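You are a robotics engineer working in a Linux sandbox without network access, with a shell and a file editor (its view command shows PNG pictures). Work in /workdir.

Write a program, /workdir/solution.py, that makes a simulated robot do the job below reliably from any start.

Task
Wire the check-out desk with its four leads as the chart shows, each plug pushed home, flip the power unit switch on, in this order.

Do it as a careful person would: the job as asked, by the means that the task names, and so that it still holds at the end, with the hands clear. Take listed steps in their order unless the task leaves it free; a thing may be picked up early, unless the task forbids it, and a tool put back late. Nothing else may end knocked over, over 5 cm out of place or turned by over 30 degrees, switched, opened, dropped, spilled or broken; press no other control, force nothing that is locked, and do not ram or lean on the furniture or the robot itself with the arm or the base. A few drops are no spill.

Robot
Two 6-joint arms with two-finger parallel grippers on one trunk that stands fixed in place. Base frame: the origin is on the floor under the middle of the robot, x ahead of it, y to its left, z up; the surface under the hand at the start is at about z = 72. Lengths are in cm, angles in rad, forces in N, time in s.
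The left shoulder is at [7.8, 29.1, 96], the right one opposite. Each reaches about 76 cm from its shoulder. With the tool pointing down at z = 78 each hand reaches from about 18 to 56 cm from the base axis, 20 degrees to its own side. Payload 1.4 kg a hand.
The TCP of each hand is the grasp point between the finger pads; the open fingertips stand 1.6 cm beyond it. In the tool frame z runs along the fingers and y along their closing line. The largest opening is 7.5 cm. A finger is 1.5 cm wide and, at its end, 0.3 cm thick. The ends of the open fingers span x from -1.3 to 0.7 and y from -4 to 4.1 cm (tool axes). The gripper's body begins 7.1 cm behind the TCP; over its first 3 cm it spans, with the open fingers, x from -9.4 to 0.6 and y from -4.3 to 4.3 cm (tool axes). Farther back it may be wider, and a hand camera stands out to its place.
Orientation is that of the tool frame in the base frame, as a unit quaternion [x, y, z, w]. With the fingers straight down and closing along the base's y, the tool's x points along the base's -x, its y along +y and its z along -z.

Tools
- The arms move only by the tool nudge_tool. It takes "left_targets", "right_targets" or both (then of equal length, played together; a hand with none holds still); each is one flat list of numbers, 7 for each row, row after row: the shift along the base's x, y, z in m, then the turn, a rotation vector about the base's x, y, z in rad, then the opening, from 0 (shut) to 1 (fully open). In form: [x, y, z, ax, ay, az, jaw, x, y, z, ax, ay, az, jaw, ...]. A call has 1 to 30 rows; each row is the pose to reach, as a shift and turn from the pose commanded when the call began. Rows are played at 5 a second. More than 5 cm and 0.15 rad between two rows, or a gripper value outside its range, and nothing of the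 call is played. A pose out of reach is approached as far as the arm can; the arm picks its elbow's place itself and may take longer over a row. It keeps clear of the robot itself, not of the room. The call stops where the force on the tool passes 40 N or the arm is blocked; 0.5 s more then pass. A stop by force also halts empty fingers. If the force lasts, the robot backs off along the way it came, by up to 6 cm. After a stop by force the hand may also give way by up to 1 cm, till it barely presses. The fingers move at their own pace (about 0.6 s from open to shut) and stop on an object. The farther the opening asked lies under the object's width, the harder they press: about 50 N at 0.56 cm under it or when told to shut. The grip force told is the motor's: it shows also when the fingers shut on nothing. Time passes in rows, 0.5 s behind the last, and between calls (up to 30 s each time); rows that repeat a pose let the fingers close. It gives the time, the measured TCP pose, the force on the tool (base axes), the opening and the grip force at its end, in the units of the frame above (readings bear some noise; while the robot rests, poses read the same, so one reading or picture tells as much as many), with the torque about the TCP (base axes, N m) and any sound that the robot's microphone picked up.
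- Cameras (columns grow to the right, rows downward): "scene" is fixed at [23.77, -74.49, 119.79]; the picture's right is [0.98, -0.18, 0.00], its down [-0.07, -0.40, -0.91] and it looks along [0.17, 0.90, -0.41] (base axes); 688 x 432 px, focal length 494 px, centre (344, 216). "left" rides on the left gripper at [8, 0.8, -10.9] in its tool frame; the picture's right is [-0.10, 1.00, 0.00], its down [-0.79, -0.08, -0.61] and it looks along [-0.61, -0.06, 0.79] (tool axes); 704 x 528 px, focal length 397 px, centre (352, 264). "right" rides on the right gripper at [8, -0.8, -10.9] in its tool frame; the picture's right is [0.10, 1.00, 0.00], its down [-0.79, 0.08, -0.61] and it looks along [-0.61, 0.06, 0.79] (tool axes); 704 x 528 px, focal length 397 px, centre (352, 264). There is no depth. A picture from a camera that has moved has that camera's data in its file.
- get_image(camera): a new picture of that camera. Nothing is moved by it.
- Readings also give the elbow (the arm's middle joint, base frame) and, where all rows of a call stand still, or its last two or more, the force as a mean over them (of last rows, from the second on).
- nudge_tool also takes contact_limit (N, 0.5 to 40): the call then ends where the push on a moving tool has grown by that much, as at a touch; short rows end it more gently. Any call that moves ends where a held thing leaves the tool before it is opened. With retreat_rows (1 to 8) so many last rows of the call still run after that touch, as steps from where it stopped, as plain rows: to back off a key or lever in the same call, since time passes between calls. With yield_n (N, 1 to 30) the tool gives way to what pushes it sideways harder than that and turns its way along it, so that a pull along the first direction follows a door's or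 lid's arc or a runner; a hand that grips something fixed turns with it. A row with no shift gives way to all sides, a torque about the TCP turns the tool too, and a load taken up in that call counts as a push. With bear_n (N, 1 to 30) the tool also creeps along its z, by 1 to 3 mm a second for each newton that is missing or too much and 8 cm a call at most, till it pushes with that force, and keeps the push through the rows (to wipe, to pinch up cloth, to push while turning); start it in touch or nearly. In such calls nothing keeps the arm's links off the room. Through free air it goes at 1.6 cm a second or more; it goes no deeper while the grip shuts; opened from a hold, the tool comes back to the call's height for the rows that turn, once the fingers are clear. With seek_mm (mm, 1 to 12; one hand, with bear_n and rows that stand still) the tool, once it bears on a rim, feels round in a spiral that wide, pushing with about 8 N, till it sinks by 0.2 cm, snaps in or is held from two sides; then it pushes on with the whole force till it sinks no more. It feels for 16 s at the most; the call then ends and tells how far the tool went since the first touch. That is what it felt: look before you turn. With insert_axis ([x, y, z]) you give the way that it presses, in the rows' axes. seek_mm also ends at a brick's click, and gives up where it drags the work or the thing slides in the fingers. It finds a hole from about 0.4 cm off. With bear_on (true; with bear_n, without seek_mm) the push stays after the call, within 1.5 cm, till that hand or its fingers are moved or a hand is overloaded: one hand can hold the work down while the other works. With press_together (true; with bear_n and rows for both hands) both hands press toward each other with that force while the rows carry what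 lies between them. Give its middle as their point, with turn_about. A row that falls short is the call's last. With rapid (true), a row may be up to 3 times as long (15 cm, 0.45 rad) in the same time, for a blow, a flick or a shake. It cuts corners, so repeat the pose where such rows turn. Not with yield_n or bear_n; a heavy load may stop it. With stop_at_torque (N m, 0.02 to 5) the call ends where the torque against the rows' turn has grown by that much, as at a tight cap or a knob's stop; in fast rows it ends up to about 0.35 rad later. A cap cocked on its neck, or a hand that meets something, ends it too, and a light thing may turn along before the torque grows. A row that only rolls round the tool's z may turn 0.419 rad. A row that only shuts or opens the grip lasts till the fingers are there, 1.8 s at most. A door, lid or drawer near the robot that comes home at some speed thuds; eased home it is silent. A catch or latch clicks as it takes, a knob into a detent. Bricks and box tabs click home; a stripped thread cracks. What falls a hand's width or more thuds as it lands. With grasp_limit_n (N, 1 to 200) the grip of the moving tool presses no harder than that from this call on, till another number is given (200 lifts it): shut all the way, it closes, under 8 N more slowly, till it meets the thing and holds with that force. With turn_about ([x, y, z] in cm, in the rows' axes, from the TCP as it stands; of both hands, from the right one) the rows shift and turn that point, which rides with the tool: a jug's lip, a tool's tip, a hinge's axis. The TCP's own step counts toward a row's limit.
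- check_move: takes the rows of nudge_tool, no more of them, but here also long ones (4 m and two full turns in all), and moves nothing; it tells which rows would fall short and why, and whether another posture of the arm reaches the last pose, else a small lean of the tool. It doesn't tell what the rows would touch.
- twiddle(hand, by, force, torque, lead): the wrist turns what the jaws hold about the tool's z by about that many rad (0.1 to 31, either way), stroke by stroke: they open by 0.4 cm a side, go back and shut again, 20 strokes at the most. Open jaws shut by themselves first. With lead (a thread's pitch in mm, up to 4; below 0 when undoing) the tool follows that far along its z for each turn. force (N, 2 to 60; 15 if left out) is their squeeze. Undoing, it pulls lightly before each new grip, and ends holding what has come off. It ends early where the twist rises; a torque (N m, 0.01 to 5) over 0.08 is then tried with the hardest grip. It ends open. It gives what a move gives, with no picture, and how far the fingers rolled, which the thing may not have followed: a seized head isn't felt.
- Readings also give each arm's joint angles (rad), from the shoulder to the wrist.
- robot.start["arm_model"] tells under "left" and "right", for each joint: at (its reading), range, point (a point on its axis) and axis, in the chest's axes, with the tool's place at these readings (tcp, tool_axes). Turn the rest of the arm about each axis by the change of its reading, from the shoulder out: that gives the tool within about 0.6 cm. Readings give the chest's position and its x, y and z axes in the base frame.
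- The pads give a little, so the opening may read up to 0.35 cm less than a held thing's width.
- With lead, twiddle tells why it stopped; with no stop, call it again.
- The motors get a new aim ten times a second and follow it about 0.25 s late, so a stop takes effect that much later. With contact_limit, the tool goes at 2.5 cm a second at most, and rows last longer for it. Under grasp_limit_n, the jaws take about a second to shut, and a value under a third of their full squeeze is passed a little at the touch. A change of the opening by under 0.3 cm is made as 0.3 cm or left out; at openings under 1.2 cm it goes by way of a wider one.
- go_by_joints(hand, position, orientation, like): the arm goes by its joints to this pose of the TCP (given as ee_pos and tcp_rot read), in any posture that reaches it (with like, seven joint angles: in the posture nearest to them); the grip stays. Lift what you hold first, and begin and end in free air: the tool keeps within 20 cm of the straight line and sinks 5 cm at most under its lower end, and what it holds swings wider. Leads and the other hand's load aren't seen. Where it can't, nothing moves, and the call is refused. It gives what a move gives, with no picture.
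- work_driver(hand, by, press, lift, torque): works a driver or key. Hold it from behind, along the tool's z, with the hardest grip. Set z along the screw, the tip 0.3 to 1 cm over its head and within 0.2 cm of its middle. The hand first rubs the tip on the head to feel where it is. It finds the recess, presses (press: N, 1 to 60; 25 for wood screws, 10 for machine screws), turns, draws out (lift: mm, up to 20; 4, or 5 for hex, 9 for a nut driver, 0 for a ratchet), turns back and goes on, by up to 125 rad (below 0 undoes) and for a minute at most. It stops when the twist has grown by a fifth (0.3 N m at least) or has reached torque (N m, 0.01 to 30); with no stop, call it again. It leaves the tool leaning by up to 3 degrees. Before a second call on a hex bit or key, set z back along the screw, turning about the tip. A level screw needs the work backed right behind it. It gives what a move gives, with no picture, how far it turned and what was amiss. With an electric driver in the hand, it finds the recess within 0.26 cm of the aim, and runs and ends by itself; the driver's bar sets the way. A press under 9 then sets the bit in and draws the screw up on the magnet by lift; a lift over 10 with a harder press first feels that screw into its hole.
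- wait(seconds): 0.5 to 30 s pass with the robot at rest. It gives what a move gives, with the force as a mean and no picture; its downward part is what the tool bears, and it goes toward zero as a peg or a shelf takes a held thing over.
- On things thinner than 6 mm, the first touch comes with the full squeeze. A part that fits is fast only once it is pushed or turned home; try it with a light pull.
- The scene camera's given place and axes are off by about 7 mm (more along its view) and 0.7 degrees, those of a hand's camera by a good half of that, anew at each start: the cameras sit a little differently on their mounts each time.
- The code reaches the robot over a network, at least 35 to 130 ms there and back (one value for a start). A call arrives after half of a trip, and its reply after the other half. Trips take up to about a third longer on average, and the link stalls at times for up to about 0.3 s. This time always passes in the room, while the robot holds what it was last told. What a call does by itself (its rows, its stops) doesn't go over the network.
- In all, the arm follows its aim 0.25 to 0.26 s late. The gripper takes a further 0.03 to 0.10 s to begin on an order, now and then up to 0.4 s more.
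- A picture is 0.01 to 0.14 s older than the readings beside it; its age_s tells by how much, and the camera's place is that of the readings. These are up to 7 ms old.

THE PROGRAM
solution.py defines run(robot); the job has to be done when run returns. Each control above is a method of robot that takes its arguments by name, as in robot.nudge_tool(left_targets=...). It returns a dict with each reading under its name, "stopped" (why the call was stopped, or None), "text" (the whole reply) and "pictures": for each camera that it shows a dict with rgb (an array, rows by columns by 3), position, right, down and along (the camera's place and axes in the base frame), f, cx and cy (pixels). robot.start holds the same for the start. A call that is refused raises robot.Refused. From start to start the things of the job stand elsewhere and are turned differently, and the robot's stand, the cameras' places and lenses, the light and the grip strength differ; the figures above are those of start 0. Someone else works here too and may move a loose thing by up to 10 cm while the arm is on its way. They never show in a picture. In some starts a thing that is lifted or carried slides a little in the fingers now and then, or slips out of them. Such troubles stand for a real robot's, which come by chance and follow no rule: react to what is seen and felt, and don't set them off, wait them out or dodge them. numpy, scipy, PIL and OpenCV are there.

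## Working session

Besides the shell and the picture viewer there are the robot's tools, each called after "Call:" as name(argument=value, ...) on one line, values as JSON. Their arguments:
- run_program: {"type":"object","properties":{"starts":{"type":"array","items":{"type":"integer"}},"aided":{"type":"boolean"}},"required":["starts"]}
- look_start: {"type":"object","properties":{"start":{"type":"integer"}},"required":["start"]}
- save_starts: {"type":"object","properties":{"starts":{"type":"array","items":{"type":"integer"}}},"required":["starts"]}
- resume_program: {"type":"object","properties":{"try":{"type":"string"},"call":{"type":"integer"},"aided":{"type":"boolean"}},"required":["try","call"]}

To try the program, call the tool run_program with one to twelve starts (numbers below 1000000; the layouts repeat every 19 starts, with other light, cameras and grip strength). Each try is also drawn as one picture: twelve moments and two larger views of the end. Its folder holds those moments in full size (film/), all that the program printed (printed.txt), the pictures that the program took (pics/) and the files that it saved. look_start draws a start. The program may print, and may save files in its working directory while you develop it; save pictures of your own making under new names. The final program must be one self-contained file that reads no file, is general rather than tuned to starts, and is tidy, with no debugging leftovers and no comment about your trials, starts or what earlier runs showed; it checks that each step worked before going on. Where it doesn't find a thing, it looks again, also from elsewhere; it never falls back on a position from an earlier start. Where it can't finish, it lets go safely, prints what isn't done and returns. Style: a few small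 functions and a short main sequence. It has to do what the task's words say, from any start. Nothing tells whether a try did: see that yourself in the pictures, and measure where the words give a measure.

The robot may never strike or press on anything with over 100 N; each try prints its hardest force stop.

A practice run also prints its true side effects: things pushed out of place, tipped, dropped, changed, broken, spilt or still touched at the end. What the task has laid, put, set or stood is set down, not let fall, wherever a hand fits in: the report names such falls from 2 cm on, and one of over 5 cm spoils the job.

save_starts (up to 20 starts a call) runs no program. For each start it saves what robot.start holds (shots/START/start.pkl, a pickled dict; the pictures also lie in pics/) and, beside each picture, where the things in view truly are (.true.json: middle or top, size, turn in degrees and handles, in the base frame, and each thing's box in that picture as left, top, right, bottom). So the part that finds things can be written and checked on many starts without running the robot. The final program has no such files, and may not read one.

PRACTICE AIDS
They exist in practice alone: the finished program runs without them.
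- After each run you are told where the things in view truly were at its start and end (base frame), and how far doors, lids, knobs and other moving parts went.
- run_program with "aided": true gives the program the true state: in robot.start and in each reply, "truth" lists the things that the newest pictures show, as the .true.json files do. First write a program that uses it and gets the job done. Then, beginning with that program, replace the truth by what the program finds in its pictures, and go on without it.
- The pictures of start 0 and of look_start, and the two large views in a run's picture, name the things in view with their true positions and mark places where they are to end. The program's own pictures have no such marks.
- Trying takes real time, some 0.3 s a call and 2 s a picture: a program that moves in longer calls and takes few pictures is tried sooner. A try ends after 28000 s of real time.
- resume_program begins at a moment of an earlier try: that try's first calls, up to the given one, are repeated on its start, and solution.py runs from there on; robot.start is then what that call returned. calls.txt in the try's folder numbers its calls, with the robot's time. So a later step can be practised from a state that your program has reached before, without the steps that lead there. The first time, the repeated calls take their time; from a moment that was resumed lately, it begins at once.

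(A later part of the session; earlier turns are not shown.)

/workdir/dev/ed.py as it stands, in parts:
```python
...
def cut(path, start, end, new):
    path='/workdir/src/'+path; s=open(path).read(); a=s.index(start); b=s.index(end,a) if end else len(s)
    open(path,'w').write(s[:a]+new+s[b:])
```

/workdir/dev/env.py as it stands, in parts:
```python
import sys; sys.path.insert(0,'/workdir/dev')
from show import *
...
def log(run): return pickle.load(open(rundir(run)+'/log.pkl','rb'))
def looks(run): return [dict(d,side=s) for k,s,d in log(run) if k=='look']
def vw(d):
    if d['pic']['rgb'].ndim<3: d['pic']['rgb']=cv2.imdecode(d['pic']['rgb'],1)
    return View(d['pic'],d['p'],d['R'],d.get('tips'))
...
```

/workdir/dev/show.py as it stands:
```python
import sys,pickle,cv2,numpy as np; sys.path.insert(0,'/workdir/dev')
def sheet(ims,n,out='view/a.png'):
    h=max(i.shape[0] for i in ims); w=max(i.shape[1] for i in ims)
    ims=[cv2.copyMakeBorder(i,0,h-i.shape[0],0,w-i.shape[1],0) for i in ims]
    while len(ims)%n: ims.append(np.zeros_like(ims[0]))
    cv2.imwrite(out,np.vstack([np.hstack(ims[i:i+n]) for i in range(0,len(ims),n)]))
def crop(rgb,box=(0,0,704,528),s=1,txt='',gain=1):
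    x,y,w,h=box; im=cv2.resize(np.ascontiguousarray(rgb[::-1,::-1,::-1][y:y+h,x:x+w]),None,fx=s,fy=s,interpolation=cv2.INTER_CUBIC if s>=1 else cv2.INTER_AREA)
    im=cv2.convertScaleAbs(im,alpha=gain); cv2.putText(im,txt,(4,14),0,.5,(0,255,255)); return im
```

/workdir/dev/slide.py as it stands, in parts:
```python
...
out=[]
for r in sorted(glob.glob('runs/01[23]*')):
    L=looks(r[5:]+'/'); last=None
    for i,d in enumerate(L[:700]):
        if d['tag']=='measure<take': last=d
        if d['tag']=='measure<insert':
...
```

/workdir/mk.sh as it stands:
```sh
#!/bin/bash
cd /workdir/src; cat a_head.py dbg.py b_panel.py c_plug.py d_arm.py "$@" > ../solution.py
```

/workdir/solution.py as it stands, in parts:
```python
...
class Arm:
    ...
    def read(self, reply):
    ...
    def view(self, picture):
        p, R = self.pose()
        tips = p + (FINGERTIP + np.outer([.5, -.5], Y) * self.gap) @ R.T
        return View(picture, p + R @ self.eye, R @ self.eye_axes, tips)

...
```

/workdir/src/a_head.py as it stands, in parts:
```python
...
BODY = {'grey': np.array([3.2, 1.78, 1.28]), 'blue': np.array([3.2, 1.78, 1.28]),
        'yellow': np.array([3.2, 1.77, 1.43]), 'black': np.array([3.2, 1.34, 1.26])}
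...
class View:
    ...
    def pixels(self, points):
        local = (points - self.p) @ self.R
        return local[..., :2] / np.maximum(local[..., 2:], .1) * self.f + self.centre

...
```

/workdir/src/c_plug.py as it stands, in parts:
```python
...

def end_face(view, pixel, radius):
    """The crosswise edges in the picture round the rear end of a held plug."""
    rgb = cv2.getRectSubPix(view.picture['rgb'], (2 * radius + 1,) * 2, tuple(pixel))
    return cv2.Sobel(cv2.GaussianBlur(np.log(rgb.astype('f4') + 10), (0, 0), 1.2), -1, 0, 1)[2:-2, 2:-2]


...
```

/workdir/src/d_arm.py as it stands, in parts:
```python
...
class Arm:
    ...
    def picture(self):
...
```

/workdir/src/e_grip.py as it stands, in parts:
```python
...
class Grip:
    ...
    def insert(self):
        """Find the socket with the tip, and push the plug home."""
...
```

View /workdir/view/a.png

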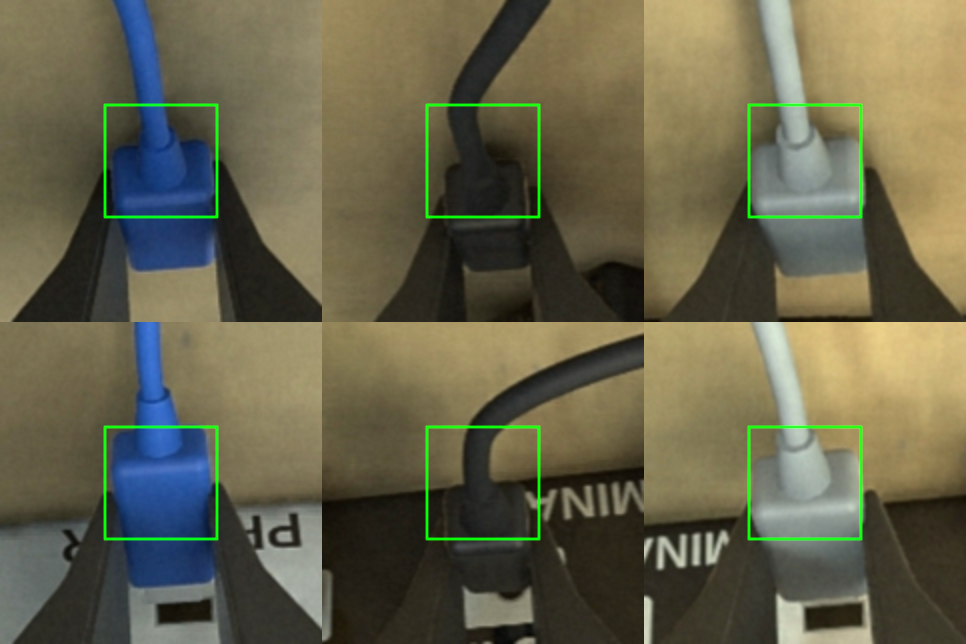

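```bash
cd /workdir && cat > dev/slide2.py <<'EOF'
import sys,glob; sys.path.insert(0,'dev')
from env import *
import os
if not os.path.exists('/tmp/sl.pkl'):
    D=[]
    for r in sorted(glob.glob('runs/01[23]*')):
        L=looks(r[5:]+'/'); last=None; k=9
        for i,d in enumerate(L[:700]):
            if d['tag']=='measure<take': last=d; k=0
            if d['tag']=='line_up<insert' and k<2:
                k+=1
                n=last['notes'][-1]; a,b=vw(last),vw(d)
                px=a.pixels(n['p']+n['R']@[-1.6,0,-.2])
                D.append((r[5:].replace('_start','/'),i,n['colour'],*[cv2.getRectSubPix(v.picture['rgb'],(161,161),tuple(px)) for v in (a,b)]))
    pickle.dump(D,open('/tmp/sl.pkl','wb'))
D=pickle.load(open('/tmp/sl.pkl','rb'))
def ef(im,w,h):
    rgb=cv2.getRectSubPix(im,(2*w+1,2*h+1),(80,80))
    return cv2.Sobel(cv2.GaussianBlur(np.log(rgb.astype('f4') + 10), (0, 0), 1.2), -1, 0, 1)[2:-2, 2:-2]
for w,h,rw in ((28,28,25),(18,28,3),(16,28,3),(14,32,3),(16,32,6)):
    out=[]
    for r,i,c,a,b in D:
        m=cv2.matchTemplate(ef(b,w+rw,h+25),ef(a,w,h),cv2.TM_CCOEFF_NORMED); _,s,_,loc=cv2.minMaxLoc(m)
        out.append((r,i,c,loc[0]-rw,loc[1]-25,round(s,2)))
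    print(w,h,rw,{c:min(o[5] for o in out if o[2]==c and abs(o[4])<3) for c in BODY},[o for o in out if abs(o[4])>2 or abs(o[3])>2])
EOF
python3 dev/slide2.py
```

```text
28 28 25 {'grey': 0.33, 'blue': 0.6, 'yellow': 0.66, 'black': 0.35} [('012/0', 104, 'yellow', 0, -3, 0.78), ('012/0', 105, 'yellow', 0, -3, 0.79), ('012/14', 228, 'grey', -1, -6, 0.55), ('012/14', 229, 'grey', 0, -6, 0.6), ('012/15', 338, 'black', 18, 5, 0.32), ('013/2', 105, 'yellow', 0, -3, 0.84), ('013/2', 106, 'yellow', 0, -3, 0.84), ('013/2', 190, 'grey', -1, -9, 0.51), ('013/2', 191, 'grey', -1, -9, 0.58), ('013/3', 51, 'blue', -5, -25, 0.42), ('013/3', 52, 'blue', -6, -25, 0.45), ('013/3', 129, 'yellow', 0, -4, 0.71), ('013/3', 130, 'yellow', 0, -4, 0.68)]
18 28 3 {'grey': 0.43, 'blue': 0.55, 'yellow': 0.65, 'black': 0.28} [('012/0', 104, 'yellow', -1, -3, 0.78), ('012/0', 105, 'yellow', -1, -3, 0.81), ('012/13', 262, 'grey', -3, 0, 0.43), ('012/13', 263, 'grey', -3, 0, 0.47), ('012/14', 228, 'grey', -2, -8, 0.53), ('012/14', 229, 'grey', -1, -8, 0.56), ('013/2', 105, 'yellow', 1, -3, 0.85), ('013/2', 106, 'yellow', 1, -3, 0.84), ('013/2', 190, 'grey', -3, -9, 0.49), ('013/2', 191, 'grey', -3, -9, 0.52), ('013/3', 51, 'blue', -3, -25, 0.48), ('013/3', 52, 'blue', -3, -25, 0.5), ('013/3', 129, 'yellow', 0, -4, 0.72), ('013/3', 130, 'yellow', 0, -4, 0.7)]
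16 28 3 {'grey': 0.47, 'blue': 0.52, 'yellow': 0.66, 'black': 0.63} [('012/0', 104, 'yellow', -1, -3, 0.78), ('012/0', 105, 'yellow', -1, -3, 0.81), ('012/13', 262, 'grey', -3, 0, 0.47), ('012/13', 263, 'grey', -3, 0, 0.49), ('012/14', 228, 'grey', -2, -8, 0.55), ('012/14', 229, 'grey', -1, -8, 0.57), ('012/15', 337, 'black', 3, 8, 0.3), ('012/15', 338, 'black', 3, 4, 0.34), ('013/2', 105, 'yellow', 1, -3, 0.84), ('013/2', 106, 'yellow', 1, -3, 0.83), ('013/2', 190, 'grey', -2, -9, 0.5), ('013/2', 191, 'grey', -2, -9, 0.52), ('013/3', 51, 'blue', -3, -25, 0.52), ('013/3', 52, 'blue', -3, -25, 0.53), ('013/3', 129, 'yellow', 0, -4, 0.73), ('013/3', 130, 'yellow', 0, -4, 0.71)]
14 32 3 {'grey': 0.46, 'blue': 0.47, 'yellow': 0.67, 'black': 0.5} [('012/0', 104, 'yellow', -1, -3, 0.77), ('012/0', 105, 'yellow', -1, -3, 0.8), ('012/13', 262, 'grey', -3, 0, 0.49), ('012/13', 263, 'grey', -3, 0, 0.51), ('012/14', 228, 'grey', -2, -8, 0.58), ('012/14', 229, 'grey', -1, -8, 0.59), ('012/15', 337, 'black', 2, 25, 0.46), ('013/2', 105, 'yellow', 1, -3, 0.84), ('013/2', 106, 'yellow', 1, -3, 0.83), ('013/2', 190, 'grey', -2, -9, 0.51), ('013/2', 191, 'grey', -2, -9, 0.53), ('013/3', 51, 'blue', -3, -25, 0.55), ('013/3', 52, 'blue', -3, -25, 0.57), ('013/3', 129, 'yellow', 0, -4, 0.74), ('013/3', 130, 'yellow', 0, -4, 0.72)]
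16 32 6 {'grey': 0.43, 'blue': 0.5, 'yellow': 0.66, 'black': 0.53} [('012/0', 104, 'yellow', -1, -3, 0.78), ('012/0', 105, 'yellow', -1, -3, 0.81), ('012/13', 262, 'grey', -3, 0, 0.43), ('012/13', 263, 'grey', -3, 0, 0.45), ('012/14', 228, 'grey', -2, -8, 0.56), ('012/14', 229, 'grey', -1, -8, 0.59), ('012/15', 337, 'black', 6, 25, 0.44), ('013/2', 105, 'yellow', 1, -3, 0.84), ('013/2', 106, 'yellow', 1, -3, 0.83), ('013/2', 190, 'grey', -2, -9, 0.51), ('013/2', 191, 'grey', -2, -9, 0.53), ('013/3', 51, 'blue', -5, -25, 0.54), ('013/3', 52, 'blue', -5, -25, 0.55), ('013/3', 129, 'yellow', 0, -4, 0.73), ('013/3', 130, 'yellow', 0, -4, 0.71)]
```

```bash
cd /workdir && cat > /tmp/e3.py <<'EOF'
import sys; sys.path.insert(0,'/workdir/dev')
from ed import *
cut('c_plug.py','def end_face(',None,'''def end_face(view, pixel, size):
    """The crosswise edges in the picture round the rear end of a held plug."""
    rgb = cv2.getRectSubPix(view.picture['rgb'], size, tuple(pixel)).astype('f4')
    return cv2.Sobel(cv2.GaussianBlur(np.log(rgb + 10), (0, 0), 1.2), -1, 0, 1)[2:-2, 2:-2]


def slide(before, pixel, after):
    """By how many rows the rear end of a held plug has left its pixel of an earlier view."""
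    match = cv2.matchTemplate(end_face(after, pixel, (43, 107)), end_face(before, pixel, (37, 57)),
                              cv2.TM_CCOEFF_NORMED)
    return abs(match.max(1).argmax() - 25)
''')
EOF
python3 /tmp/e3.py && ./mk.sh e_grip.py f_job.py && python3 -c "import ast;ast.parse(open('solution.py').read())"; python3 -m pyflakes solution.py 2>&1 | head
```

```text
python3.13: No module named pyflakes
```

Call:
run_program(starts=[22,31,32,25])

```text
start 22: the program ran to its end; ended at 1429 s after 1495 calls; force stops 1, the hardest at 40 N; side effects: none; picture: runs/014_start22/film.png
truly, at the start (base frame, cm): grey lead middle [31.0, -12.1, 72.3]; grey plug middle [43.5, 5.4, 72.6], turned -88.0 degrees; grey plug middle [44.5, -28.6, 72.6], turned -88.0 degrees; blue lead middle [22.8, 28.7, 72.4]; blue plug middle [33.3, 35.0, 72.6], turned -106.0 degrees; blue plug middle [29.0, 17.6, 72.6], turned -107.0 degrees; yellow lead middle [31.4, -13.9, 72.4]; yellow plug middle [33.9, -1.6, 72.8], turned -56.0 degrees; yellow plug middle [43.6, -16.8, 72.7], turned -57.0 degrees; black lead middle [25.3, 32.2, 72.3]; black plug middle [42.1, 45.3, 72.6], turned -102.0 degrees; black plug middle [33.3, 12.0, 72.6], turned -109.0 degrees; power unit switch middle [53.5, -27.5, 78.3], turned to -14.0 degrees (shut -14.0, open 14.0)
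truly, at the end (base frame, cm): grey lead middle [38.8, 22.9, 73.0]; grey plug middle [47.8, 44.5, 75.0], turned -89.0 degrees; grey plug middle [47.8, 12.7, 74.9], turned -88.0 degrees; blue lead middle [40.7, 22.4, 74.2]; blue plug middle [47.8, 31.8, 75.0], turned -89.0 degrees; blue plug middle [47.8, 18.3, 75.0], turned -88.0 degrees; yellow lead middle [39.7, -1.9, 73.5]; yellow plug middle [48.0, 1.6, 75.0], turned -91.0 degrees; yellow plug middle [48.0, -10.2, 75.0], turned -90.0 degrees; black lead middle [41.6, -2.9, 74.3]; black plug middle [47.8, 7.3, 75.0], turned -93.0 degrees; black plug middle [47.9, -27.4, 75.0], turned -93.0 degrees; power unit switch middle [53.5, -27.5, 78.3], turned to 14.0 degrees (shut -14.0, open 14.0); return carton middle [21.7, -51.5, 73.8], turned -90.0 degrees
truly, parts that move: power unit switch turns from -14 (shut) to 14 (open) degrees: -14 at the start, -14 to 14 on the way, 14 at the end
TERMINAL SCAN: stopped in row 4 (left hand): the arm was blocked (hand on something outside); the commanded pose is now the measured one.
TERMINAL SCAN: stopped in row 13 (left hand): the force on the tool passed its limit at 40 N (the readings are from after the stop); the commanded pose is now the measured one.
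TERMINAL SCAN: the grey plug was hidden or hemmed in.
TERMINAL SCAN: the plug jams in TERMINAL SCAN.
TERMINAL SCAN: the grey plug was hidden or hemmed in.
TERMINAL DC IN: the plug jams in TERMINAL DC IN.
TERMINAL DC IN: the black plug was hidden or hemmed in.
The desk is wired and switched on.

start 31: the program ran to its end; ended at 720 s after 711 calls; force stops 1, the hardest at 40 N; side effects: none; picture: runs/014_start31/film.png
truly, at the start (base frame, cm): grey lead middle [29.3, -14.5, 72.3]; grey plug middle [43.1, -0.1, 72.7], turned -101.0 degrees; grey plug middle [41.5, -32.7, 72.6], turned -97.0 degrees; blue lead middle [32.7, 18.7, 72.3]; blue plug middle [37.7, 30.3, 72.6], turned -71.0 degrees; blue plug middle [43.8, 12.8, 72.6], turned -71.0 degrees; yellow lead middle [30.6, -10.8, 72.3]; yellow plug middle [42.0, -6.7, 72.7], turned -120.0 degrees; yellow plug middle [34.3, -23.4, 72.7], turned -122.0 degrees; black lead middle [25.5, 15.8, 72.2]; black plug middle [30.6, 37.3, 72.6], turned -66.0 degrees; black plug middle [43.5, 5.6, 72.6], turned -61.0 degrees; power unit switch middle [53.5, -32.5, 78.3], turned to -14.0 degrees (shut -14.0, open 14.0)
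truly, at the end (base frame, cm): grey lead middle [34.7, 22.9, 72.9]; grey plug middle [47.8, 39.5, 75.0], turned -90.0 degrees; grey plug middle [47.8, 7.8, 75.0], turned -90.0 degrees; blue lead middle [38.8, 20.1, 73.4]; blue plug middle [47.8, 26.8, 75.0], turned -90.0 degrees; blue plug middle [47.8, 13.4, 75.0], turned -90.0 degrees; yellow lead middle [38.8, -9.3, 73.4]; yellow plug middle [48.0, -3.4, 75.0], turned -90.0 degrees; yellow plug middle [48.0, -15.2, 75.0], turned -90.0 degrees; black lead middle [35.0, -13.9, 72.9]; black plug middle [47.9, 2.2, 75.0], turned -90.0 degrees; black plug middle [47.9, -32.5, 75.0], turned -90.0 degrees; power unit switch middle [53.5, -32.5, 78.3], turned to 14.0 degrees (shut -14.0, open 14.0); return carton middle [21.7, -56.5, 73.8], turned -90.0 degrees
truly, parts that move: power unit switch turns from -14 (shut) to 14 (open) degrees: -14 at the start, -14 to 14 on the way, 14 at the end
The desk is wired and switched on.

start 32: the program ran to its end; ended at 936 s after 1024 calls; force stops 0; side effects: none; picture: runs/014_start32/film.png
truly, at the start (base frame, cm): grey lead middle [21.6, -15.5, 72.2]; grey plug middle [34.2, 1.8, 72.6], turned -89.0 degrees; grey plug middle [35.1, -32.2, 72.6], turned -88.0 degrees; blue lead middle [19.5, 21.2, 72.6]; blue plug middle [25.1, 32.6, 72.6], turned -71.0 degrees; blue plug middle [30.1, 14.9, 72.6], turned -72.0 degrees; yellow lead middle [24.5, -13.6, 72.3]; yellow plug middle [30.1, -2.4, 72.7], turned -72.0 degrees; yellow plug middle [35.6, -19.5, 72.7], turned -72.0 degrees; black lead middle [21.4, 21.1, 72.2]; black plug middle [27.5, 42.1, 72.6], turned -64.0 degrees; black plug middle [39.5, 9.8, 72.6], turned -71.0 degrees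; power unit switch middle [48.5, -27.5, 78.3], turned to -14.0 degrees (shut -14.0, open 14.0)
truly, at the end (base frame, cm): grey lead middle [29.7, 27.8, 72.9]; grey plug middle [42.8, 44.5, 75.0], turned -90.0 degrees; grey plug middle [42.8, 12.8, 75.0], turned -90.0 degrees; blue lead middle [33.8, 25.1, 73.4]; blue plug middle [42.8, 31.8, 75.0], turned -90.0 degrees; blue plug middle [42.8, 18.4, 74.9], turned -89.0 degrees; yellow lead middle [33.8, -4.3, 73.4]; yellow plug middle [43.0, 1.6, 75.0], turned -90.0 degrees; yellow plug middle [43.0, -10.2, 75.0], turned -90.0 degrees; black lead middle [30.1, -8.7, 73.0]; black plug middle [42.9, 7.2, 75.0], turned -90.0 degrees; black plug middle [42.9, -27.5, 75.0], turned -90.0 degrees; power unit switch middle [48.5, -27.5, 78.3], turned to 14.0 degrees (shut -14.0, open 14.0); return carton middle [16.7, -51.5, 73.8], turned -90.0 degrees
truly, parts that move: power unit switch turns from -14 (shut) to 14 (open) degrees: -14 at the start, -14 to 14 on the way, 14 at the end
The desk is wired and switched on.

start 25: the program ran to its end; ended at 958 s after 980 calls; force stops 0; side effects: none; picture: runs/014_start25/film.png
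truly, at the start (base frame, cm): grey lead middle [25.9, -17.5, 72.2]; grey plug middle [39.4, -0.9, 72.6], turned -92.0 degrees; grey plug middle [38.4, -34.9, 72.6], turned -92.0 degrees; blue lead middle [24.9, 27.0, 72.3]; blue plug middle [37.2, 29.6, 72.6], turned -126.0 degrees; blue plug middle [26.4, 14.6, 72.6], turned -125.0 degrees; yellow lead middle [27.7, -20.0, 72.3]; yellow plug middle [36.1, -10.7, 72.7], turned -88.0 degrees; yellow plug middle [36.7, -28.7, 72.7], turned -88.0 degrees; black lead middle [14.5, 24.4, 70.7]; black plug middle [28.9, 8.5, 72.6], turned -85.0 degrees; power unit switch middle [48.5, -32.5, 78.3], turned to -14.0 degrees (shut -14.0, open 14.0)
truly, at the end (base frame, cm): grey lead middle [29.8, 21.8, 72.9]; grey plug middle [42.8, 39.5, 75.0], turned -90.0 degrees; grey plug middle [42.8, 7.8, 75.0], turned -90.0 degrees; blue lead middle [33.8, 20.1, 73.4]; blue plug middle [42.8, 26.8, 75.0], turned -90.0 degrees; blue plug middle [42.8, 13.4, 75.0], turned -90.0 degrees; yellow lead middle [33.8, -9.3, 73.4]; yellow plug middle [43.0, -3.4, 75.0], turned -90.0 degrees; yellow plug middle [43.1, -15.2, 75.0], turned -90.0 degrees; black lead middle [30.1, -13.1, 73.0]; black plug middle [42.8, 2.2, 75.1], turned -90.0 degrees; black plug middle [42.9, -32.5, 75.0], turned -90.0 degrees; power unit switch middle [48.5, -32.5, 78.3], turned to 14.0 degrees (shut -14.0, open 14.0); return carton middle [16.7, -56.5, 73.8], turned -90.0 degrees
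truly, parts that move: power unit switch turns from -14 (shut) to 14 (open) degrees: -14 at the start, -14 to 14 on the way, 14 at the end
TERMINAL DC IN: the black plug sits badly in the fingers.
The desk is wired and switched on.
```

```bash
cd /workdir; cp -r src src_014; python3 dev/sum.py 014 1500; cat runs/014_start*/log.txt | grep '   strain' | awk '{print int($2*4)/4}' | sort -n | uniq -c | tr '\n' ';'; for s in 22 25 31 32; do grep -c 'descend<take' runs/014_start$s/log.txt; grep -c 'measure<take' runs/014_start$s/log.txt; done
```

```text
== 014_start22 | snaps 8 surveys 2 | The desk is wired and switched on.
   POWER DC OUT -14.3 :: #207 measure 0.29 [0.07 -0.04 -0. ] [-0.02 0.54 -0.19] 
   SCAN None :: #217 !! stopped in row 4 (left hand): the arm was blocked (hand on something outside); the commanded pose is now the  | #217 TROUBLE stopped in row 4 (left hand): the arm was blocked (hand on something outside); the | #217 !! stopped in row 13 (left hand): the force on the tool passed its limit at 40 N (the readings are from after th | #217 TROUBLE stopped in row 13 (left hand): the force on the tool passed its limit at 40 N (the | #252 TROUBLE the grey plug was hidden or hemmed in | #270 !! stopped in row 12 (left hand): the arm was blocked; the commanded pose is now the measured one | #271 pressed 24 [0.3 -0.04 0.24] [0.4 1.7 -0. ] | #271 !! stopped in row 12 (left hand): the arm was blocked; the commanded pose is now the measured one | #272 pressed 26 [0.3 -0.05 0.24] [0.6 2.6 0.7] | #272 !! stopped in row 12 (left hand): the arm was blocked; the commanded pose is now the measured one | #273 pressed 30 [0.3 -0.06 0.23] [0.8 3.1 1.1] | #273 TROUBLE the plug jams in TERMINAL SCAN | #287 TROUBLE the grey plug was hidden or hemmed in
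   DC IN None :: #330 measure 0.07 [0.1 -0.09 0. ] [-0.04 -0.02 -0.12]  | #340 !! stopped in row 12 (left hand): the arm was blocked; the commanded pose is now the measured one | #341 pressed 24 [0.52 0.02 -0. ] [1.1 0.8 -0.7] | #341 !! stopped in row 12 (left hand): the arm was blocked; the commanded pose is now the measured one | #342 pressed 26 [0.53 0.03 -0. ] [0.6 0.8 0.3] | #342 !! stopped in row 12 (left hand): the arm was blocked; the commanded pose is now the measured one | #343 pressed 30 [0.55 0.03 -0. ] [0.5 0.6 0.2] | #343 TROUBLE the plug jams in TERMINAL DC IN | #355 measure 0.25 [0.13 -0. 0.03] [-0.07 -1.15 0.02]  | #368 measure 0.32 [0.01 -0.02 -0.03] [-0.16 0.51 -0.07]  | #381 TROUBLE the black plug was hidden or hemmed in | #388 measure 0.29 [-0.12 -0.03 -0.02] [-0.02 0.38 0.06]  | #404 pressed 24 [1.24 0.03 -0.05] [-0.5 -0.8 -0. ] snap
   POWER DC OUT None :: #421 !! stopped in row 11 (right hand): the arm was blocked; the commanded pose is now the measured one | #422 !! stopped in row 10 (right hand): the arm was blocked; the commanded pose is now the measured one heard: snap | #423 pressed 24 [1.01 -0.05 -0.02] [-0.2 -0.2 -0.3] snap | #428 inspect TERMINAL SCAN 0.09 [-0.14 0.04 -0. ]
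== 014_start25 | snaps 8 surveys 4 | The desk is wired and switched on.
   PRINT None :: #42 pressed 12 [0.05 -0. -0.45] [0.2 0.7 -0.5]
   POWER DC OUT -14.3 :: #194 SURVEY bla 1.79 [-14.88 8.6 ] 19; bla 1.58 [-13.39 14.88] -54;
   SCAN None :: #227 pressed 12 [0.08 -0.1 -0.27] [0.8 0.9 -0.5]
   DC IN None :: #247 measure 0.04 [0.06 0.02 -0. ] [0.02 0. -0.01]  | #284 pressed 12 [-0.55 0.04 -0.1 ] [0.5 5.7 -0.4] | #298 TROUBLE the black plug sits badly in the fingers | #307 measure 0.33 [-0.11 -0.04 -0.01] [0.12 0.11 0.12]  | #317 pressed 24 [0.78 0.01 0.03] [0.3 0.5 0.3] | #318 pressed 26 [1.13 0.02 0.02] [0.4 -0. 0.1] snap
== 014_start31 | snaps 8 surveys 2 | The desk is wired and switched on.
   PRINT None :: #29 pressed 12 [0.12 0.19 -0.35] [0.2 1.2 -0.1]
   POWER DC OUT 3.4 :: #63 measure 0.33 [0.1 -0.05 0. ] [-0.06 0.25 -0.05] 
   DC IN 15 :: #121 measure 0.18 [-0.13 -0.1 0. ] [0.13 0.04 -0.32] 
   DC IN None :: #211 pressed 12 [0.18 0.15 -0.37] [0.3 1.2 -0.3] | #213 pressed 24 [0.18 0.13 -0.4 ] [0.8 2.6 -0.1] | #213 !! stopped in row 14 (left hand): the arm was blocked; the commanded pose is now the measured one | #214 pressed 26 [0.17 0.15 -0.42] [0.4 3.3 1. ] | #214 !! stopped in row 14 (left hand): the force on the tool passed its limit at 40 N (the readings are from after th | #215 pressed 30 [0.17 0.18 -0.41] [0.6 4.1 1.1]
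== 014_start32 | snaps 8 surveys 2 | The desk is wired and switched on.
   setup ::  !! head pan, tilt: [0.168, 1.152] |  !! head pan, tilt: [0.168, 1.152] |  !! head pan, tilt: [0.168, 1.152] |  !! head pan, tilt: [0.168, 1.152] | #0 !! head pan, tilt: [0.168, 1.152] | #1 !! head pan, tilt: [0.168, 1.152] | #2 !! head pan, tilt: [0.168, 1.152] | #3 !! head pan, tilt: [0.168, 1.152] | #3 !! head pan, tilt: [0.168, 1.152] | #4 !! head pan, tilt: [0.168, 1.152] | #5 !! head pan, tilt: [0.168, 1.152] | #6 !! head pan, tilt: [0.168, 1.152] | #7 !! head pan, tilt: [0.168, 1.152] | #8 !! head pan, tilt: [0.168, 1.152] | #9 !! head pan, tilt: [0.168, 1.152] | #10 !! head pan, tilt: [0.168, 1.152] | #11 !! head pan, tilt: [0.168, 1.152] | #11 !! head pan, tilt: [0.168, 1.152] | #12 !! head pan, tilt: [0.168, 1.152] | #13 !! head pan, tilt: [0.168, 1.152] | #14 !! head pan, tilt: [0.168, 1.152]
   PRINT None ::  !! head pan, tilt: [0.168, 1.152] |  !! head pan, tilt: [0.168, 1.152] |  !! head pan, tilt: [0.168, 1.152] |  !! head pan, tilt: [0.168, 1.152] |  !! head pan, tilt: [0.168, 1.152] |  !! head pan, tilt: [0.168, 1.152] | #16 !! head pan, tilt: [0.168, 1.152] | #17 !! head pan, tilt: [0.168, 1.152] | #18 !! head pan, tilt: [0.168, 1.152] | #19 !! head pan, tilt: [0.168, 1.152] | #21 !! head pan, tilt: [0.168, 1.152] | #21 !! head pan, tilt: [0.168, 1.152] | #21 !! head pan, tilt: [0.168, 1.152] | #22 !! head pan, tilt: [0.168, 1.152] | #23 !! head pan, tilt: [0.168, 1.152] | #24 !! head pan, tilt: [0.168, 1.152] | #24 !! head pan, tilt: [0.168, 1.152] | #24 !! head pan, tilt: [0.168, 1.152] | #24 !! head pan, tilt: [0.168, 1.152] | #24 !! head pan, tilt: [0.168, 1.152] | #25 !! head pan, tilt: [0.168, 1.152] | #26 !! head pan, tilt: [0.168, 1.152] | #27 !! head pan, tilt: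 [0.168, 1.152] | #28 !! head pan, tilt: [0.168, 1.152] | #29 !! head pan, tilt: [0.168, 1.152] | #31 !! head pan, tilt: [0.168, 1.152] | #31 !! head pan, tilt: [0.168, 1.152] | #31 !! head pan, tilt: [0.168, 1.152] | #31 !! head pan, tilt: [0.168, 1.152] | #32 !! head pan, tilt: [0.168, 1.152] | #33 !! head pan, tilt: [0.168, 1.152] | #34 !! head pan, tilt: [0.168, 1.152] | #35 !! head pan, tilt: [0.168, 1.152] | #36 !! head pan, tilt: [0.168, 1.152] | #37 !! head pan, tilt: [0.168, 1.152] | #38 !! head pan, tilt: [0.168, 1.152] | #39 !! head pan, tilt: [0.168, 1.152] | #40 !! head pan, tilt: [0.168, 1.152] 
   PRINTER USB None ::  !! head pan, tilt: [0.168, 1.152] |  !! head pan, tilt: [0.168, 1.152] |  !! head pan, tilt: [0.168, 1.152] |  !! head pan, tilt: [0.168, 1.152] |  !! head pan, tilt: [0.168, 1.152] | #55 !! head pan, tilt: [0.168, 1.152] | #55 !! head pan, tilt: [0.168, 1.152] | #55 !! head pan, tilt: [0.168, 1.152] | #55 !! head pan, tilt: [0.168, 1.152] | #55 !! head pan, tilt: [0.168, 1.152] | #56 !! head pan, tilt: [0.168, 1.152] | #57 !! head pan, tilt: [0.168, 1.152] | #58 !! head pan, tilt: [0.168, 1.152] | #59 !! head pan, tilt: [0.168, 1.152] | #60 !! head pan, tilt: [0.168, 1.152] | #62 !! head pan, tilt: [0.168, 1.152] | #62 !! head pan, tilt: [0.168, 1.152] | #62 !! head pan, tilt: [0.168, 1.152] | #63 !! head pan, tilt: [0.168, 1.152] | #64 !! head pan, tilt: [0.168, 1.152] | #65 !! head pan, tilt: [0.168, 1.152] | #65 !! head pan, tilt: [0.168, 1.152] | #65 !! head pan, tilt: [0.168, 1.152] | #65 !! head pan, tilt: [0.168, 1.152] | #65 !! head pan, tilt: [0.168, 1.152] | #65 !! head pan, tilt: [0.168, 1.152] | #65 !! head pan, tilt: [0.168, 1.152] | #65 !! head pan, tilt: [0.168, 1.152] | #65 !! head pan, tilt: [0.168, 1.152] | #66 !! head pan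, tilt: [0.168, 1.152] | #67 !! head pan, tilt: [0.168, 1.152] | #68 !! head pan, tilt: [0.168, 1.152] | #69 !! head pan, tilt: [0.168, 1.152] | #70 !! head pan, tilt: [0.168, 1.152] | #71 !! head pan, tilt: [0.168, 1.152] | #73 !! head pan, tilt: [0.168, 1.152] | #73 !! head pan, tilt: [0.168, 1.152] | #73 !! head pan, tilt: [0.168, 1.15
   POWER DC OUT 3.4 ::  !! head pan, tilt: [0.168, 1.152] | #95 !! head pan, tilt: [0.168, 1.152] | #96 !! head pan, tilt: [0.168, 1.152] | #97 !! head pan, tilt: [0.168, 1.152] | #98 !! head pan, tilt: [0.168, 1.152] | #100 !! head pan, tilt: [0.168, 1.152] | #100 !! head pan, tilt: [0.168, 1.152] | #101 !! head pan, tilt: [0.168, 1.152] | #102 !! head pan, tilt: [0.168, 1.152] | #103 !! head pan, tilt: [0.168, 1.152] | #103 !! head pan, tilt: [0.168, 1.152] | #103 !! head pan, tilt: [0.168, 1.152] | #103 !! head pan, tilt: [0.168, 1.152]
   SCANNER USB -2.8 ::  !! head pan, tilt: [0.168, 1.152] | #104 !! head pan, tilt: [0.168, 1.152] | #105 !! head pan, tilt: [0.168, 1.152] | #106 !! head pan, tilt: [0.168, 1.152] | #107 !! head pan, tilt: [0.168, 1.152] | #109 !! head pan, tilt: [0.168, 1.152] | #109 !! head pan, tilt: [0.168, 1.152] | #109 !! head pan, tilt: [0.168, 1.152] | #109 !! head pan, tilt: [0.168, 1.152] | #110 !! head pan, tilt: [0.168, 1.152] | #111 !! head pan, tilt: [0.168, 1.152] | #112 !! head pan, tilt: [0.168, 1.152] | #112 !! head pan, tilt: [0.168, 1.152] | #112 !! head pan, tilt: [0.168, 1.152] | #112 !! head pan, tilt: [0.168, 1.152]
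   NET None ::  !! head pan, tilt: [0.168, 1.152] |  !! head pan, tilt: [0.168, 1.152] |  !! head pan, tilt: [0.168, 1.152] |  !! head pan, tilt: [0.168, 1.152] |  !! head pan, tilt: [0.168, 1.152] |  !! head pan, tilt: [0.168, 1.152] | #113 !! head pan, tilt: [0.168, 1.152] | #114 !! head pan, tilt: [0.168, 1.152] | #115 !! head pan, tilt: [0.168, 1.152] | #116 !! head pan, tilt: [0.168, 1.152] | #118 !! head pan, tilt: [0.168, 1.152] | #118 !! head pan, tilt: [0.168, 1.152] | #118 !! head pan, tilt: [0.168, 1.152] | #119 !! head pan, tilt: [0.168, 1.152] | #120 !! head pan, tilt: [0.168, 1.152] | #121 !! head pan, tilt: [0.168, 1.152] | #121 !! head pan, tilt: [0.168, 1.152] | #121 !! head pan, tilt: [0.168, 1.152] | #121 !! head pan, tilt: [0.168, 1.152] | #121 !! head pan, tilt: [0.168, 1.152] | #121 !! head pan, tilt: [0.168, 1.152] | #122 !! head pan, tilt: [0.168, 1.152] | #123 !! head pan, tilt: [0.168, 1.152] | #124 !! head pan, tilt: [0.168, 1.152] | #125 !! head pan, tilt: [0.168, 1.152] | #127 !! head pan, tilt: [0.168, 1.152] | #127 !! head pan, tilt: [0.168, 1.152] | #127 !! head pan, tilt: [0.168, 1.152] | #127 !! head pan, tilt: [0.168, 1.152] | #128 !! head pan, tilt: [0.168, 1.152] | #129 !! head pan, tilt: [0.168, 1.152] | #130 !! head pan, tilt: [0.168, 1.152] | #131 !! head pan, tilt: [0.168, 1.152] | #132 !! head pan, tilt: [0.168, 1.152] | #133 !! head pan, tilt: [0.168, 1.152] | #134 !! head pan, tilt: [0.168, 1.152] | #135 !! head pan, tilt: [0.168, 1.152] | #136 !!
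   ROUTER LAN None ::  !! head pan, tilt: [0.168, 1.152] |  !! head pan, tilt: [0.168, 1.152] | #142 !! head pan, tilt: [0.168, 1.152] | #143 !! head pan, tilt: [0.168, 1.152] | #144 !! head pan, tilt: [0.168, 1.152] | #145 !! head pan, tilt: [0.168, 1.152] | #146 !! head pan, tilt: [0.168, 1.152] | #147 !! head pan, tilt: [0.168, 1.152] | #148 !! head pan, tilt: [0.168, 1.152] | #150 !! head pan, tilt: [0.168, 1.152] | #150 !! head pan, tilt: [0.168, 1.152] | #150 !! head pan, tilt: [0.168, 1.152] | #150 !! head pan, tilt: [0.168, 1.152] | #150 !! head pan, tilt: [0.168, 1.152] | #151 !! head pan, tilt: [0.168, 1.152] | #152 !! head pan, tilt: [0.168, 1.152] | #153 !! head pan, tilt: [0.168, 1.152] | #154 !! head pan, tilt: [0.168, 1.152] | #155 !! head pan, tilt: [0.168, 1.152] | #156 !! head pan, tilt: [0.168, 1.152] | #157 !! head pan, tilt: [0.168, 1.152] | #158 !! head pan, tilt: [0.168, 1.152] heard: snap | #159 !! head pan, tilt: [0.168, 1.152] | #159 !! head pan, tilt: [0.168, 1.152] | #159 !! head pan, tilt: [0.168, 1.152] | #159 !! head pan, tilt: [0.168, 1.152]
   SCAN -14.3 ::  !! head pan, tilt: [0.168, 1.152] | #161 !! head pan, tilt: [0.168, 1.152] | #162 !! head pan, tilt: [0.168, 1.152] | #163 !! head pan, tilt: [0.168, 1.152] | #164 !! head pan, tilt: [0.168, 1.152] | #165 !! head pan, tilt: [0.168, 1.152] | #166 !! head pan, tilt: [0.168, 1.152] | #167 !! head pan, tilt: [0.168, 1.152] | #168 !! head pan, tilt: [0.168, 1.152] | #169 !! head pan, tilt: [0.168, 1.152] | #171 measure 0.63 [0.36 0.02 0.07] [0.11 0.22 -0.29]  | #171 !! head pan, tilt: [0.168, 1.152] | #171 !! head pan, tilt: [0.168, 1.152] | #171 !! head pan, tilt: [0.168, 1.152] | #171 !! head pan, tilt: [0.168, 1.152] | #171 !! head pan, tilt: [0.168, 1.152] | #171 !! head pan, tilt: [0.168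, 1.152] | #171 !! head pan, tilt: [0.168, 1.152] | #171 !! head pan, tilt: [0.168, 1.152] | #171 !! head pan, tilt: [0.168, 1.152] | #172 !! head pan, tilt: [0.168, 1.152] | #173 !! head pan, tilt: [0.168, 1.152] | #174 !! head pan, tilt: [0.168, 1.152] | #174 !! head pan, tilt: [0.168, 1.152] | #174 !! head pan, tilt: [0.168, 1.152] | #174 !! head pan, tilt: [0.168, 1.152]
   DC IN 15 ::  !! head pan, tilt: [0.168, 1.152] |  !! head pan, tilt: [0.168, 1.152] | #175 !! head pan, tilt: [0.168, 1.152] | #176 !! head pan, tilt: [0.168, 1.152] | #177 !! head pan, tilt: [0.168, 1.152] | #178 !! head pan, tilt: [0.168, 1.152] | #180 !! head pan, tilt: [0.168, 1.152] | #180 !! head pan, tilt: [0.168, 1.152] | #180 !! head pan, tilt: [0.168, 1.152] | #180 !! head pan, tilt: [0.168, 1.152] | #180 !! head pan, tilt: [0.168, 1.152] | #180 !! head pan, tilt: [0.168, 1.152] | #180 !! head pan, tilt: [0.168, 1.152] | #181 !! head pan, tilt: [0.168, 1.152] | #182 !! head pan, tilt: [0.168, 1.152] | #183 !! head pan, tilt: [0.168, 1.152] | #183 !! head pan, tilt: [0.168, 1.152] | #183 !! head pan, tilt: [0.168, 1.152] | #183 !! head pan, tilt: [0.168, 1.152]
   SCANNER USB 28 ::  !! head pan, tilt: [0.168, 1.152] | #184 !! head pan, tilt: [0.168, 1.152] | #185 !! head pan, tilt: [0.168, 1.152] | #186 !! head pan, tilt: [0.168, 1.152] | #187 !! head pan, tilt: [0.168, 1.152] | #188 !! head pan, tilt: [0.168, 1.152] | #190 !! head pan, tilt: [0.168, 1.152] | #190 !! head pan, tilt: [0.168, 1.152] | #190 !! head pan, tilt: [0.168, 1.152] | #190 !! head pan, tilt: [0.168, 1.152] | #190 !! head pan, tilt: [0.168, 1.152] | #190 !! head pan, tilt: [0.168, 1.152] | #190 !! head pan, tilt: [0.168, 1.152] | #190 !! head pan, tilt: [0.168, 1.152] | #190 !! head pan, tilt: [0.168, 1.152] | #190 !!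 head pan, tilt: [0.168, 1.152] | #190 !! head pan, tilt: [0.168, 1.152] | #191 !! head pan, tilt: [0.168, 1.152] | #192 !! head pan, tilt: [0.168, 1.152] | #193 !! head pan, tilt: [0.168, 1.152] | #193 !! head pan, tilt: [0.168, 1.152] | #193 !! head pan, tilt: [0.168, 1.152] | #193 !! head pan, tilt: [0.168, 1.152]
   SCAN -0.8 ::  !! head pan, tilt: [0.168, 1.152] | #194 !! head pan, tilt: [0.168, 1.152] | #195 !! head pan, tilt: [0.168, 1.152] | #196 !! head pan, tilt: [0.168, 1.152] | #197 !! head pan, tilt: [0.168, 1.152] | #198 !! head pan, tilt: [0.168, 1.152] | #199 !! head pan, tilt: [0.168, 1.152] | #201 !! head pan, tilt: [0.168, 1.152] | #201 !! head pan, tilt: [0.168, 1.152] | #201 !! head pan, tilt: [0.168, 1.152] | #201 !! head pan, tilt: [0.168, 1.152] | #201 !! head pan, tilt: [0.168, 1.152] | #201 !! head pan, tilt: [0.168, 1.152] | #201 !! head pan, tilt: [0.168, 1.152] | #202 !! head pan, tilt: [0.168, 1.152] | #203 !! head pan, tilt: [0.168, 1.152] | #204 !! head pan, tilt: [0.168, 1.152] | #204 !! head pan, tilt: [0.168, 1.152] | #204 !! head pan, tilt: [0.168, 1.152] | #204 !! head pan, tilt: [0.168, 1.152]
   SCANNER USB None ::  !! head pan, tilt: [0.168, 1.152] | #205 !! head pan, tilt: [0.168, 1.152] | #206 !! head pan, tilt: [0.168, 1.152] | #207 !! head pan, tilt: [0.168, 1.152] | #208 !! head pan, tilt: [0.168, 1.152] | #209 !! head pan, tilt: [0.168, 1.152] | #211 !! head pan, tilt: [0.168, 1.152] | #211 !! head pan, tilt: [0.168, 1.152] | #211 !! head pan, tilt: [0.168, 1.152] | #211 !! head pan, tilt: [0.168, 1.152] | #211 !! head pan, tilt: [0.168, 1.152] | #211 !! head pan, tilt: [0.168, 1.152] | #212 !! head pan, tilt: [0.168, 1.152] | #213 !! head pan, tilt: [0.168, 1.152] | #214 !! head pan, tilt: [0.168, 1.152] | #215 !! head pan,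 tilt: [0.168, 1.152] | #216 !! head pan, tilt: [0.168, 1.152] | #217 !! head pan, tilt: [0.168, 1.152] | #218 !! head pan, tilt: [0.168, 1.152] | #219 !! head pan, tilt: [0.168, 1.152] | #220 !! head pan, tilt: [0.168, 1.152] heard: snap | #221 !! head pan, tilt: [0.168, 1.152] | #221 !! head pan, tilt: [0.168, 1.152] | #221 !! head pan, tilt: [0.168, 1.152] | #221 !! head pan, tilt: [0.168, 1.152]
   POWER DC OUT -14.3 ::  !! head pan, tilt: [0.168, 1.152] | #223 !! head pan, tilt: [0.168, 1.152] | #224 !! head pan, tilt: [0.168, 1.152] | #225 !! head pan, tilt: [0.168, 1.152] | #226 !! head pan, tilt: [0.168, 1.152] | #227 !! head pan, tilt: [0.168, 1.152] | #229 !! head pan, tilt: [0.168, 1.152] | #229 !! head pan, tilt: [0.168, 1.152] | #229 !! head pan, tilt: [0.168, 1.152] | #229 !! head pan, tilt: [0.168, 1.152] | #229 !! head pan, tilt: [0.168, 1.152] | #229 !! head pan, tilt: [0.168, 1.152] | #229 !! head pan, tilt: [0.168, 1.152] | #229 !! head pan, tilt: [0.168, 1.152] | #230 !! head pan, tilt: [0.168, 1.152] | #231 !! head pan, tilt: [0.168, 1.152] | #232 !! head pan, tilt: [0.168, 1.152] | #232 !! head pan, tilt: [0.168, 1.152] | #232 !! head pan, tilt: [0.168, 1.152] | #232 !! head pan, tilt: [0.168, 1.152]
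   SCAN None ::  !! head pan, tilt: [0.168, 1.152] | #233 !! head pan, tilt: [0.168, 1.152] | #234 !! head pan, tilt: [0.168, 1.152] | #235 !! head pan, tilt: [0.168, 1.152] | #236 !! head pan, tilt: [0.168, 1.152] | #237 !! head pan, tilt: [0.168, 1.152] | #239 !! head pan, tilt: [0.168, 1.152] | #239 !! head pan, tilt: [0.168, 1.152] | #239 !! head pan, tilt: [0.168, 1.152] | #239 !! head pan, tilt: [0.168, 1.152] | #239 !! head pan, tilt: [0.168, 1.152] | #239 !! head pan, tilt: [0.168, 1.152] | #240 !! head pan, tilt: [0.168, 1.152] | #241 !! head pan, tilt: [0.168, 1.152] | #242 !! head pan, tilt: [0.168, 1.152] | #243 !! head pan, tilt: [0.168, 1.152] | #244 !! head pan, tilt: [0.168, 1.152] | #245 !! head pan, tilt: [0.168, 1.152] | #246 !! head pan, tilt: [0.168, 1.152] | #247 !! head pan, tilt: [0.168, 1.152] | #248 !! head pan, tilt: [0.168, 1.152] | #249 !! head pan, tilt: [0.168, 1.152] | #250 pressed 12 [0.08 0.11 -0.26] [0.2 1.3 -0.2] | #250 !! head pan, tilt: [0.168, 1.152] | #250 !! head pan, tilt: [0.168, 1.152] | #251 !! head pan, tilt: [0.168, 1.152] | #252 !! head pan, tilt: [0.168, 1.152] | #253 !! head pan, tilt: [0.168, 1.152] | #254 !! head pan, tilt: [0.168, 1.152] | #255 !! head pan, tilt: [0.168, 1.152] | #256 !! head pan, tilt: [0.168, 1.152] | #257 !! head pan, tilt: [0.168, 1.152] | #258 !! head pan, tilt: [0.168, 1.152] | #259 !! head pan, tilt: [0.168, 1.152] | #260 !! head pan, tilt: [0.168, 1.152] | #261 !! head pan, tilt: [0.168, 1.152] | #262 !! head pan, 
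   DC IN None ::  !! head pan, tilt: [0.168, 1.152] | #278 !! head pan, tilt: [0.168, 1.152] | #279 !! head pan, tilt: [0.168, 1.152] | #280 !! head pan, tilt: [0.168, 1.152] | #281 !! head pan, tilt: [0.168, 1.152] | #282 !! head pan, tilt: [0.168, 1.152] | #284 !! head pan, tilt: [0.168, 1.152] | #284 !! head pan, tilt: [0.168, 1.152] | #284 !! head pan, tilt: [0.168, 1.152] | #284 !! head pan, tilt: [0.168, 1.152] | #284 !! head pan, tilt: [0.168, 1.152] | #284 !! head pan, tilt: [0.168, 1.152] | #284 !! head pan, tilt: [0.168, 1.152] | #284 !! head pan, tilt: [0.168, 1.152] | #285 !! head pan, tilt: [0.168, 1.152] | #286 !! head pan, tilt: [0.168, 1.152] | #287 !! head pan, tilt: [0.168, 1.152] | #288 !! head pan, tilt: [0.168, 1.152] | #289 !! head pan, tilt: [0.168, 1.152] | #290 !! head pan, tilt: [0.168, 1.152] | #291 !! head pan, tilt: [0.168, 1.152] | #292 !! head pan, tilt: [0.168, 1.152] | #293 !! head pan, tilt: [0.168, 1.152] | #294 !! head pan, tilt: [0.168, 1.152] | #295 !! head pan, tilt: [0.168, 1.152] | #296 !! head pan, tilt: [0.168, 1.152] | #297 !! head pan, tilt: [0.168, 1.152] heard: snap | #298 !! head pan, tilt: [0.168, 1.152] | #298 !! head pan, tilt: [0.168, 1.152] | #298 !! head pan, tilt: [0.168, 1.152] | #298 !! head pan, tilt: [0.168, 1.152]
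   POWER DC OUT None ::  !! head pan, tilt: [0.168, 1.152] |  !! head pan, tilt: [0.168, 1.152] | #300 !! head pan, tilt: [0.168, 1.152] | #300 !! head pan, tilt: [0.168, 1.152] | #300 !! head pan, tilt: [0.168, 1.152] | #301 !! head pan, tilt: [0.168, 1.152] | #302 !! head pan, tilt: [0.168, 1.152] | #303 !! head pan, tilt: [0.168, 1.152] | #304 !! head pan, tilt: [0.168, 1.152] | #305 !! head pan, tilt: [0.168, 1.152] | #306 !! head pan, tilt: [0.168, 1.152] | #308 !! head pan, tilt: [0.168, 1.152] | #308 !! head pan, tilt: [0.168, 1.152] | #308 !! head pan, tilt: [0.168, 1.152] | #308 !! head pan, tilt: [0.168, 1.152] | #308 !! head pan, tilt: [0.168, 1.152] | #308 !! head pan, tilt: [0.168, 1.152] | #308 !! head pan, tilt: [0.168, 1.152] | #308 !! head pan, tilt: [0.168, 1.152] | #308 !! head pan, tilt: [0.168, 1.152] | #308 !! head pan, tilt: [0.168, 1.152] | #309 !! head pan, tilt: [0.168, 1.152] | #310 !! head pan, tilt: [0.168, 1.152] | #311 !! head pan, tilt: [0.168, 1.152] | #312 !! head pan, tilt: [0.168, 1.152] | #313 !! head pan, tilt: [0.168, 1.152] | #314 !! head pan, tilt: [0.168, 1.152] | #315 !! stopped in row 11 (right hand): the arm was blocked; the commanded pose is now the measured one head pan, til | #316 !! head pan, tilt: [0.168, 1.152] | #316 !! head pan, tilt: [0.168, 1.152] | #316 !! head pan, tilt: [0.168, 1.152] | #316 !! head pan, tilt: [0.168, 1.152] | #317 !! head pan, tilt: [0.168, 1.152] | #317 !! head pan, tilt: [0.168, 1.152] | #318 !! head pan, tilt: [0.168, 1.1
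      1 0;     21 0.25;     94 0.5;    137 0.75;     77 1;     40 1.25;     11 1.5;      6 1.75;      2 2;      1 2.5;97
26
56
17
51
15
69
19
```

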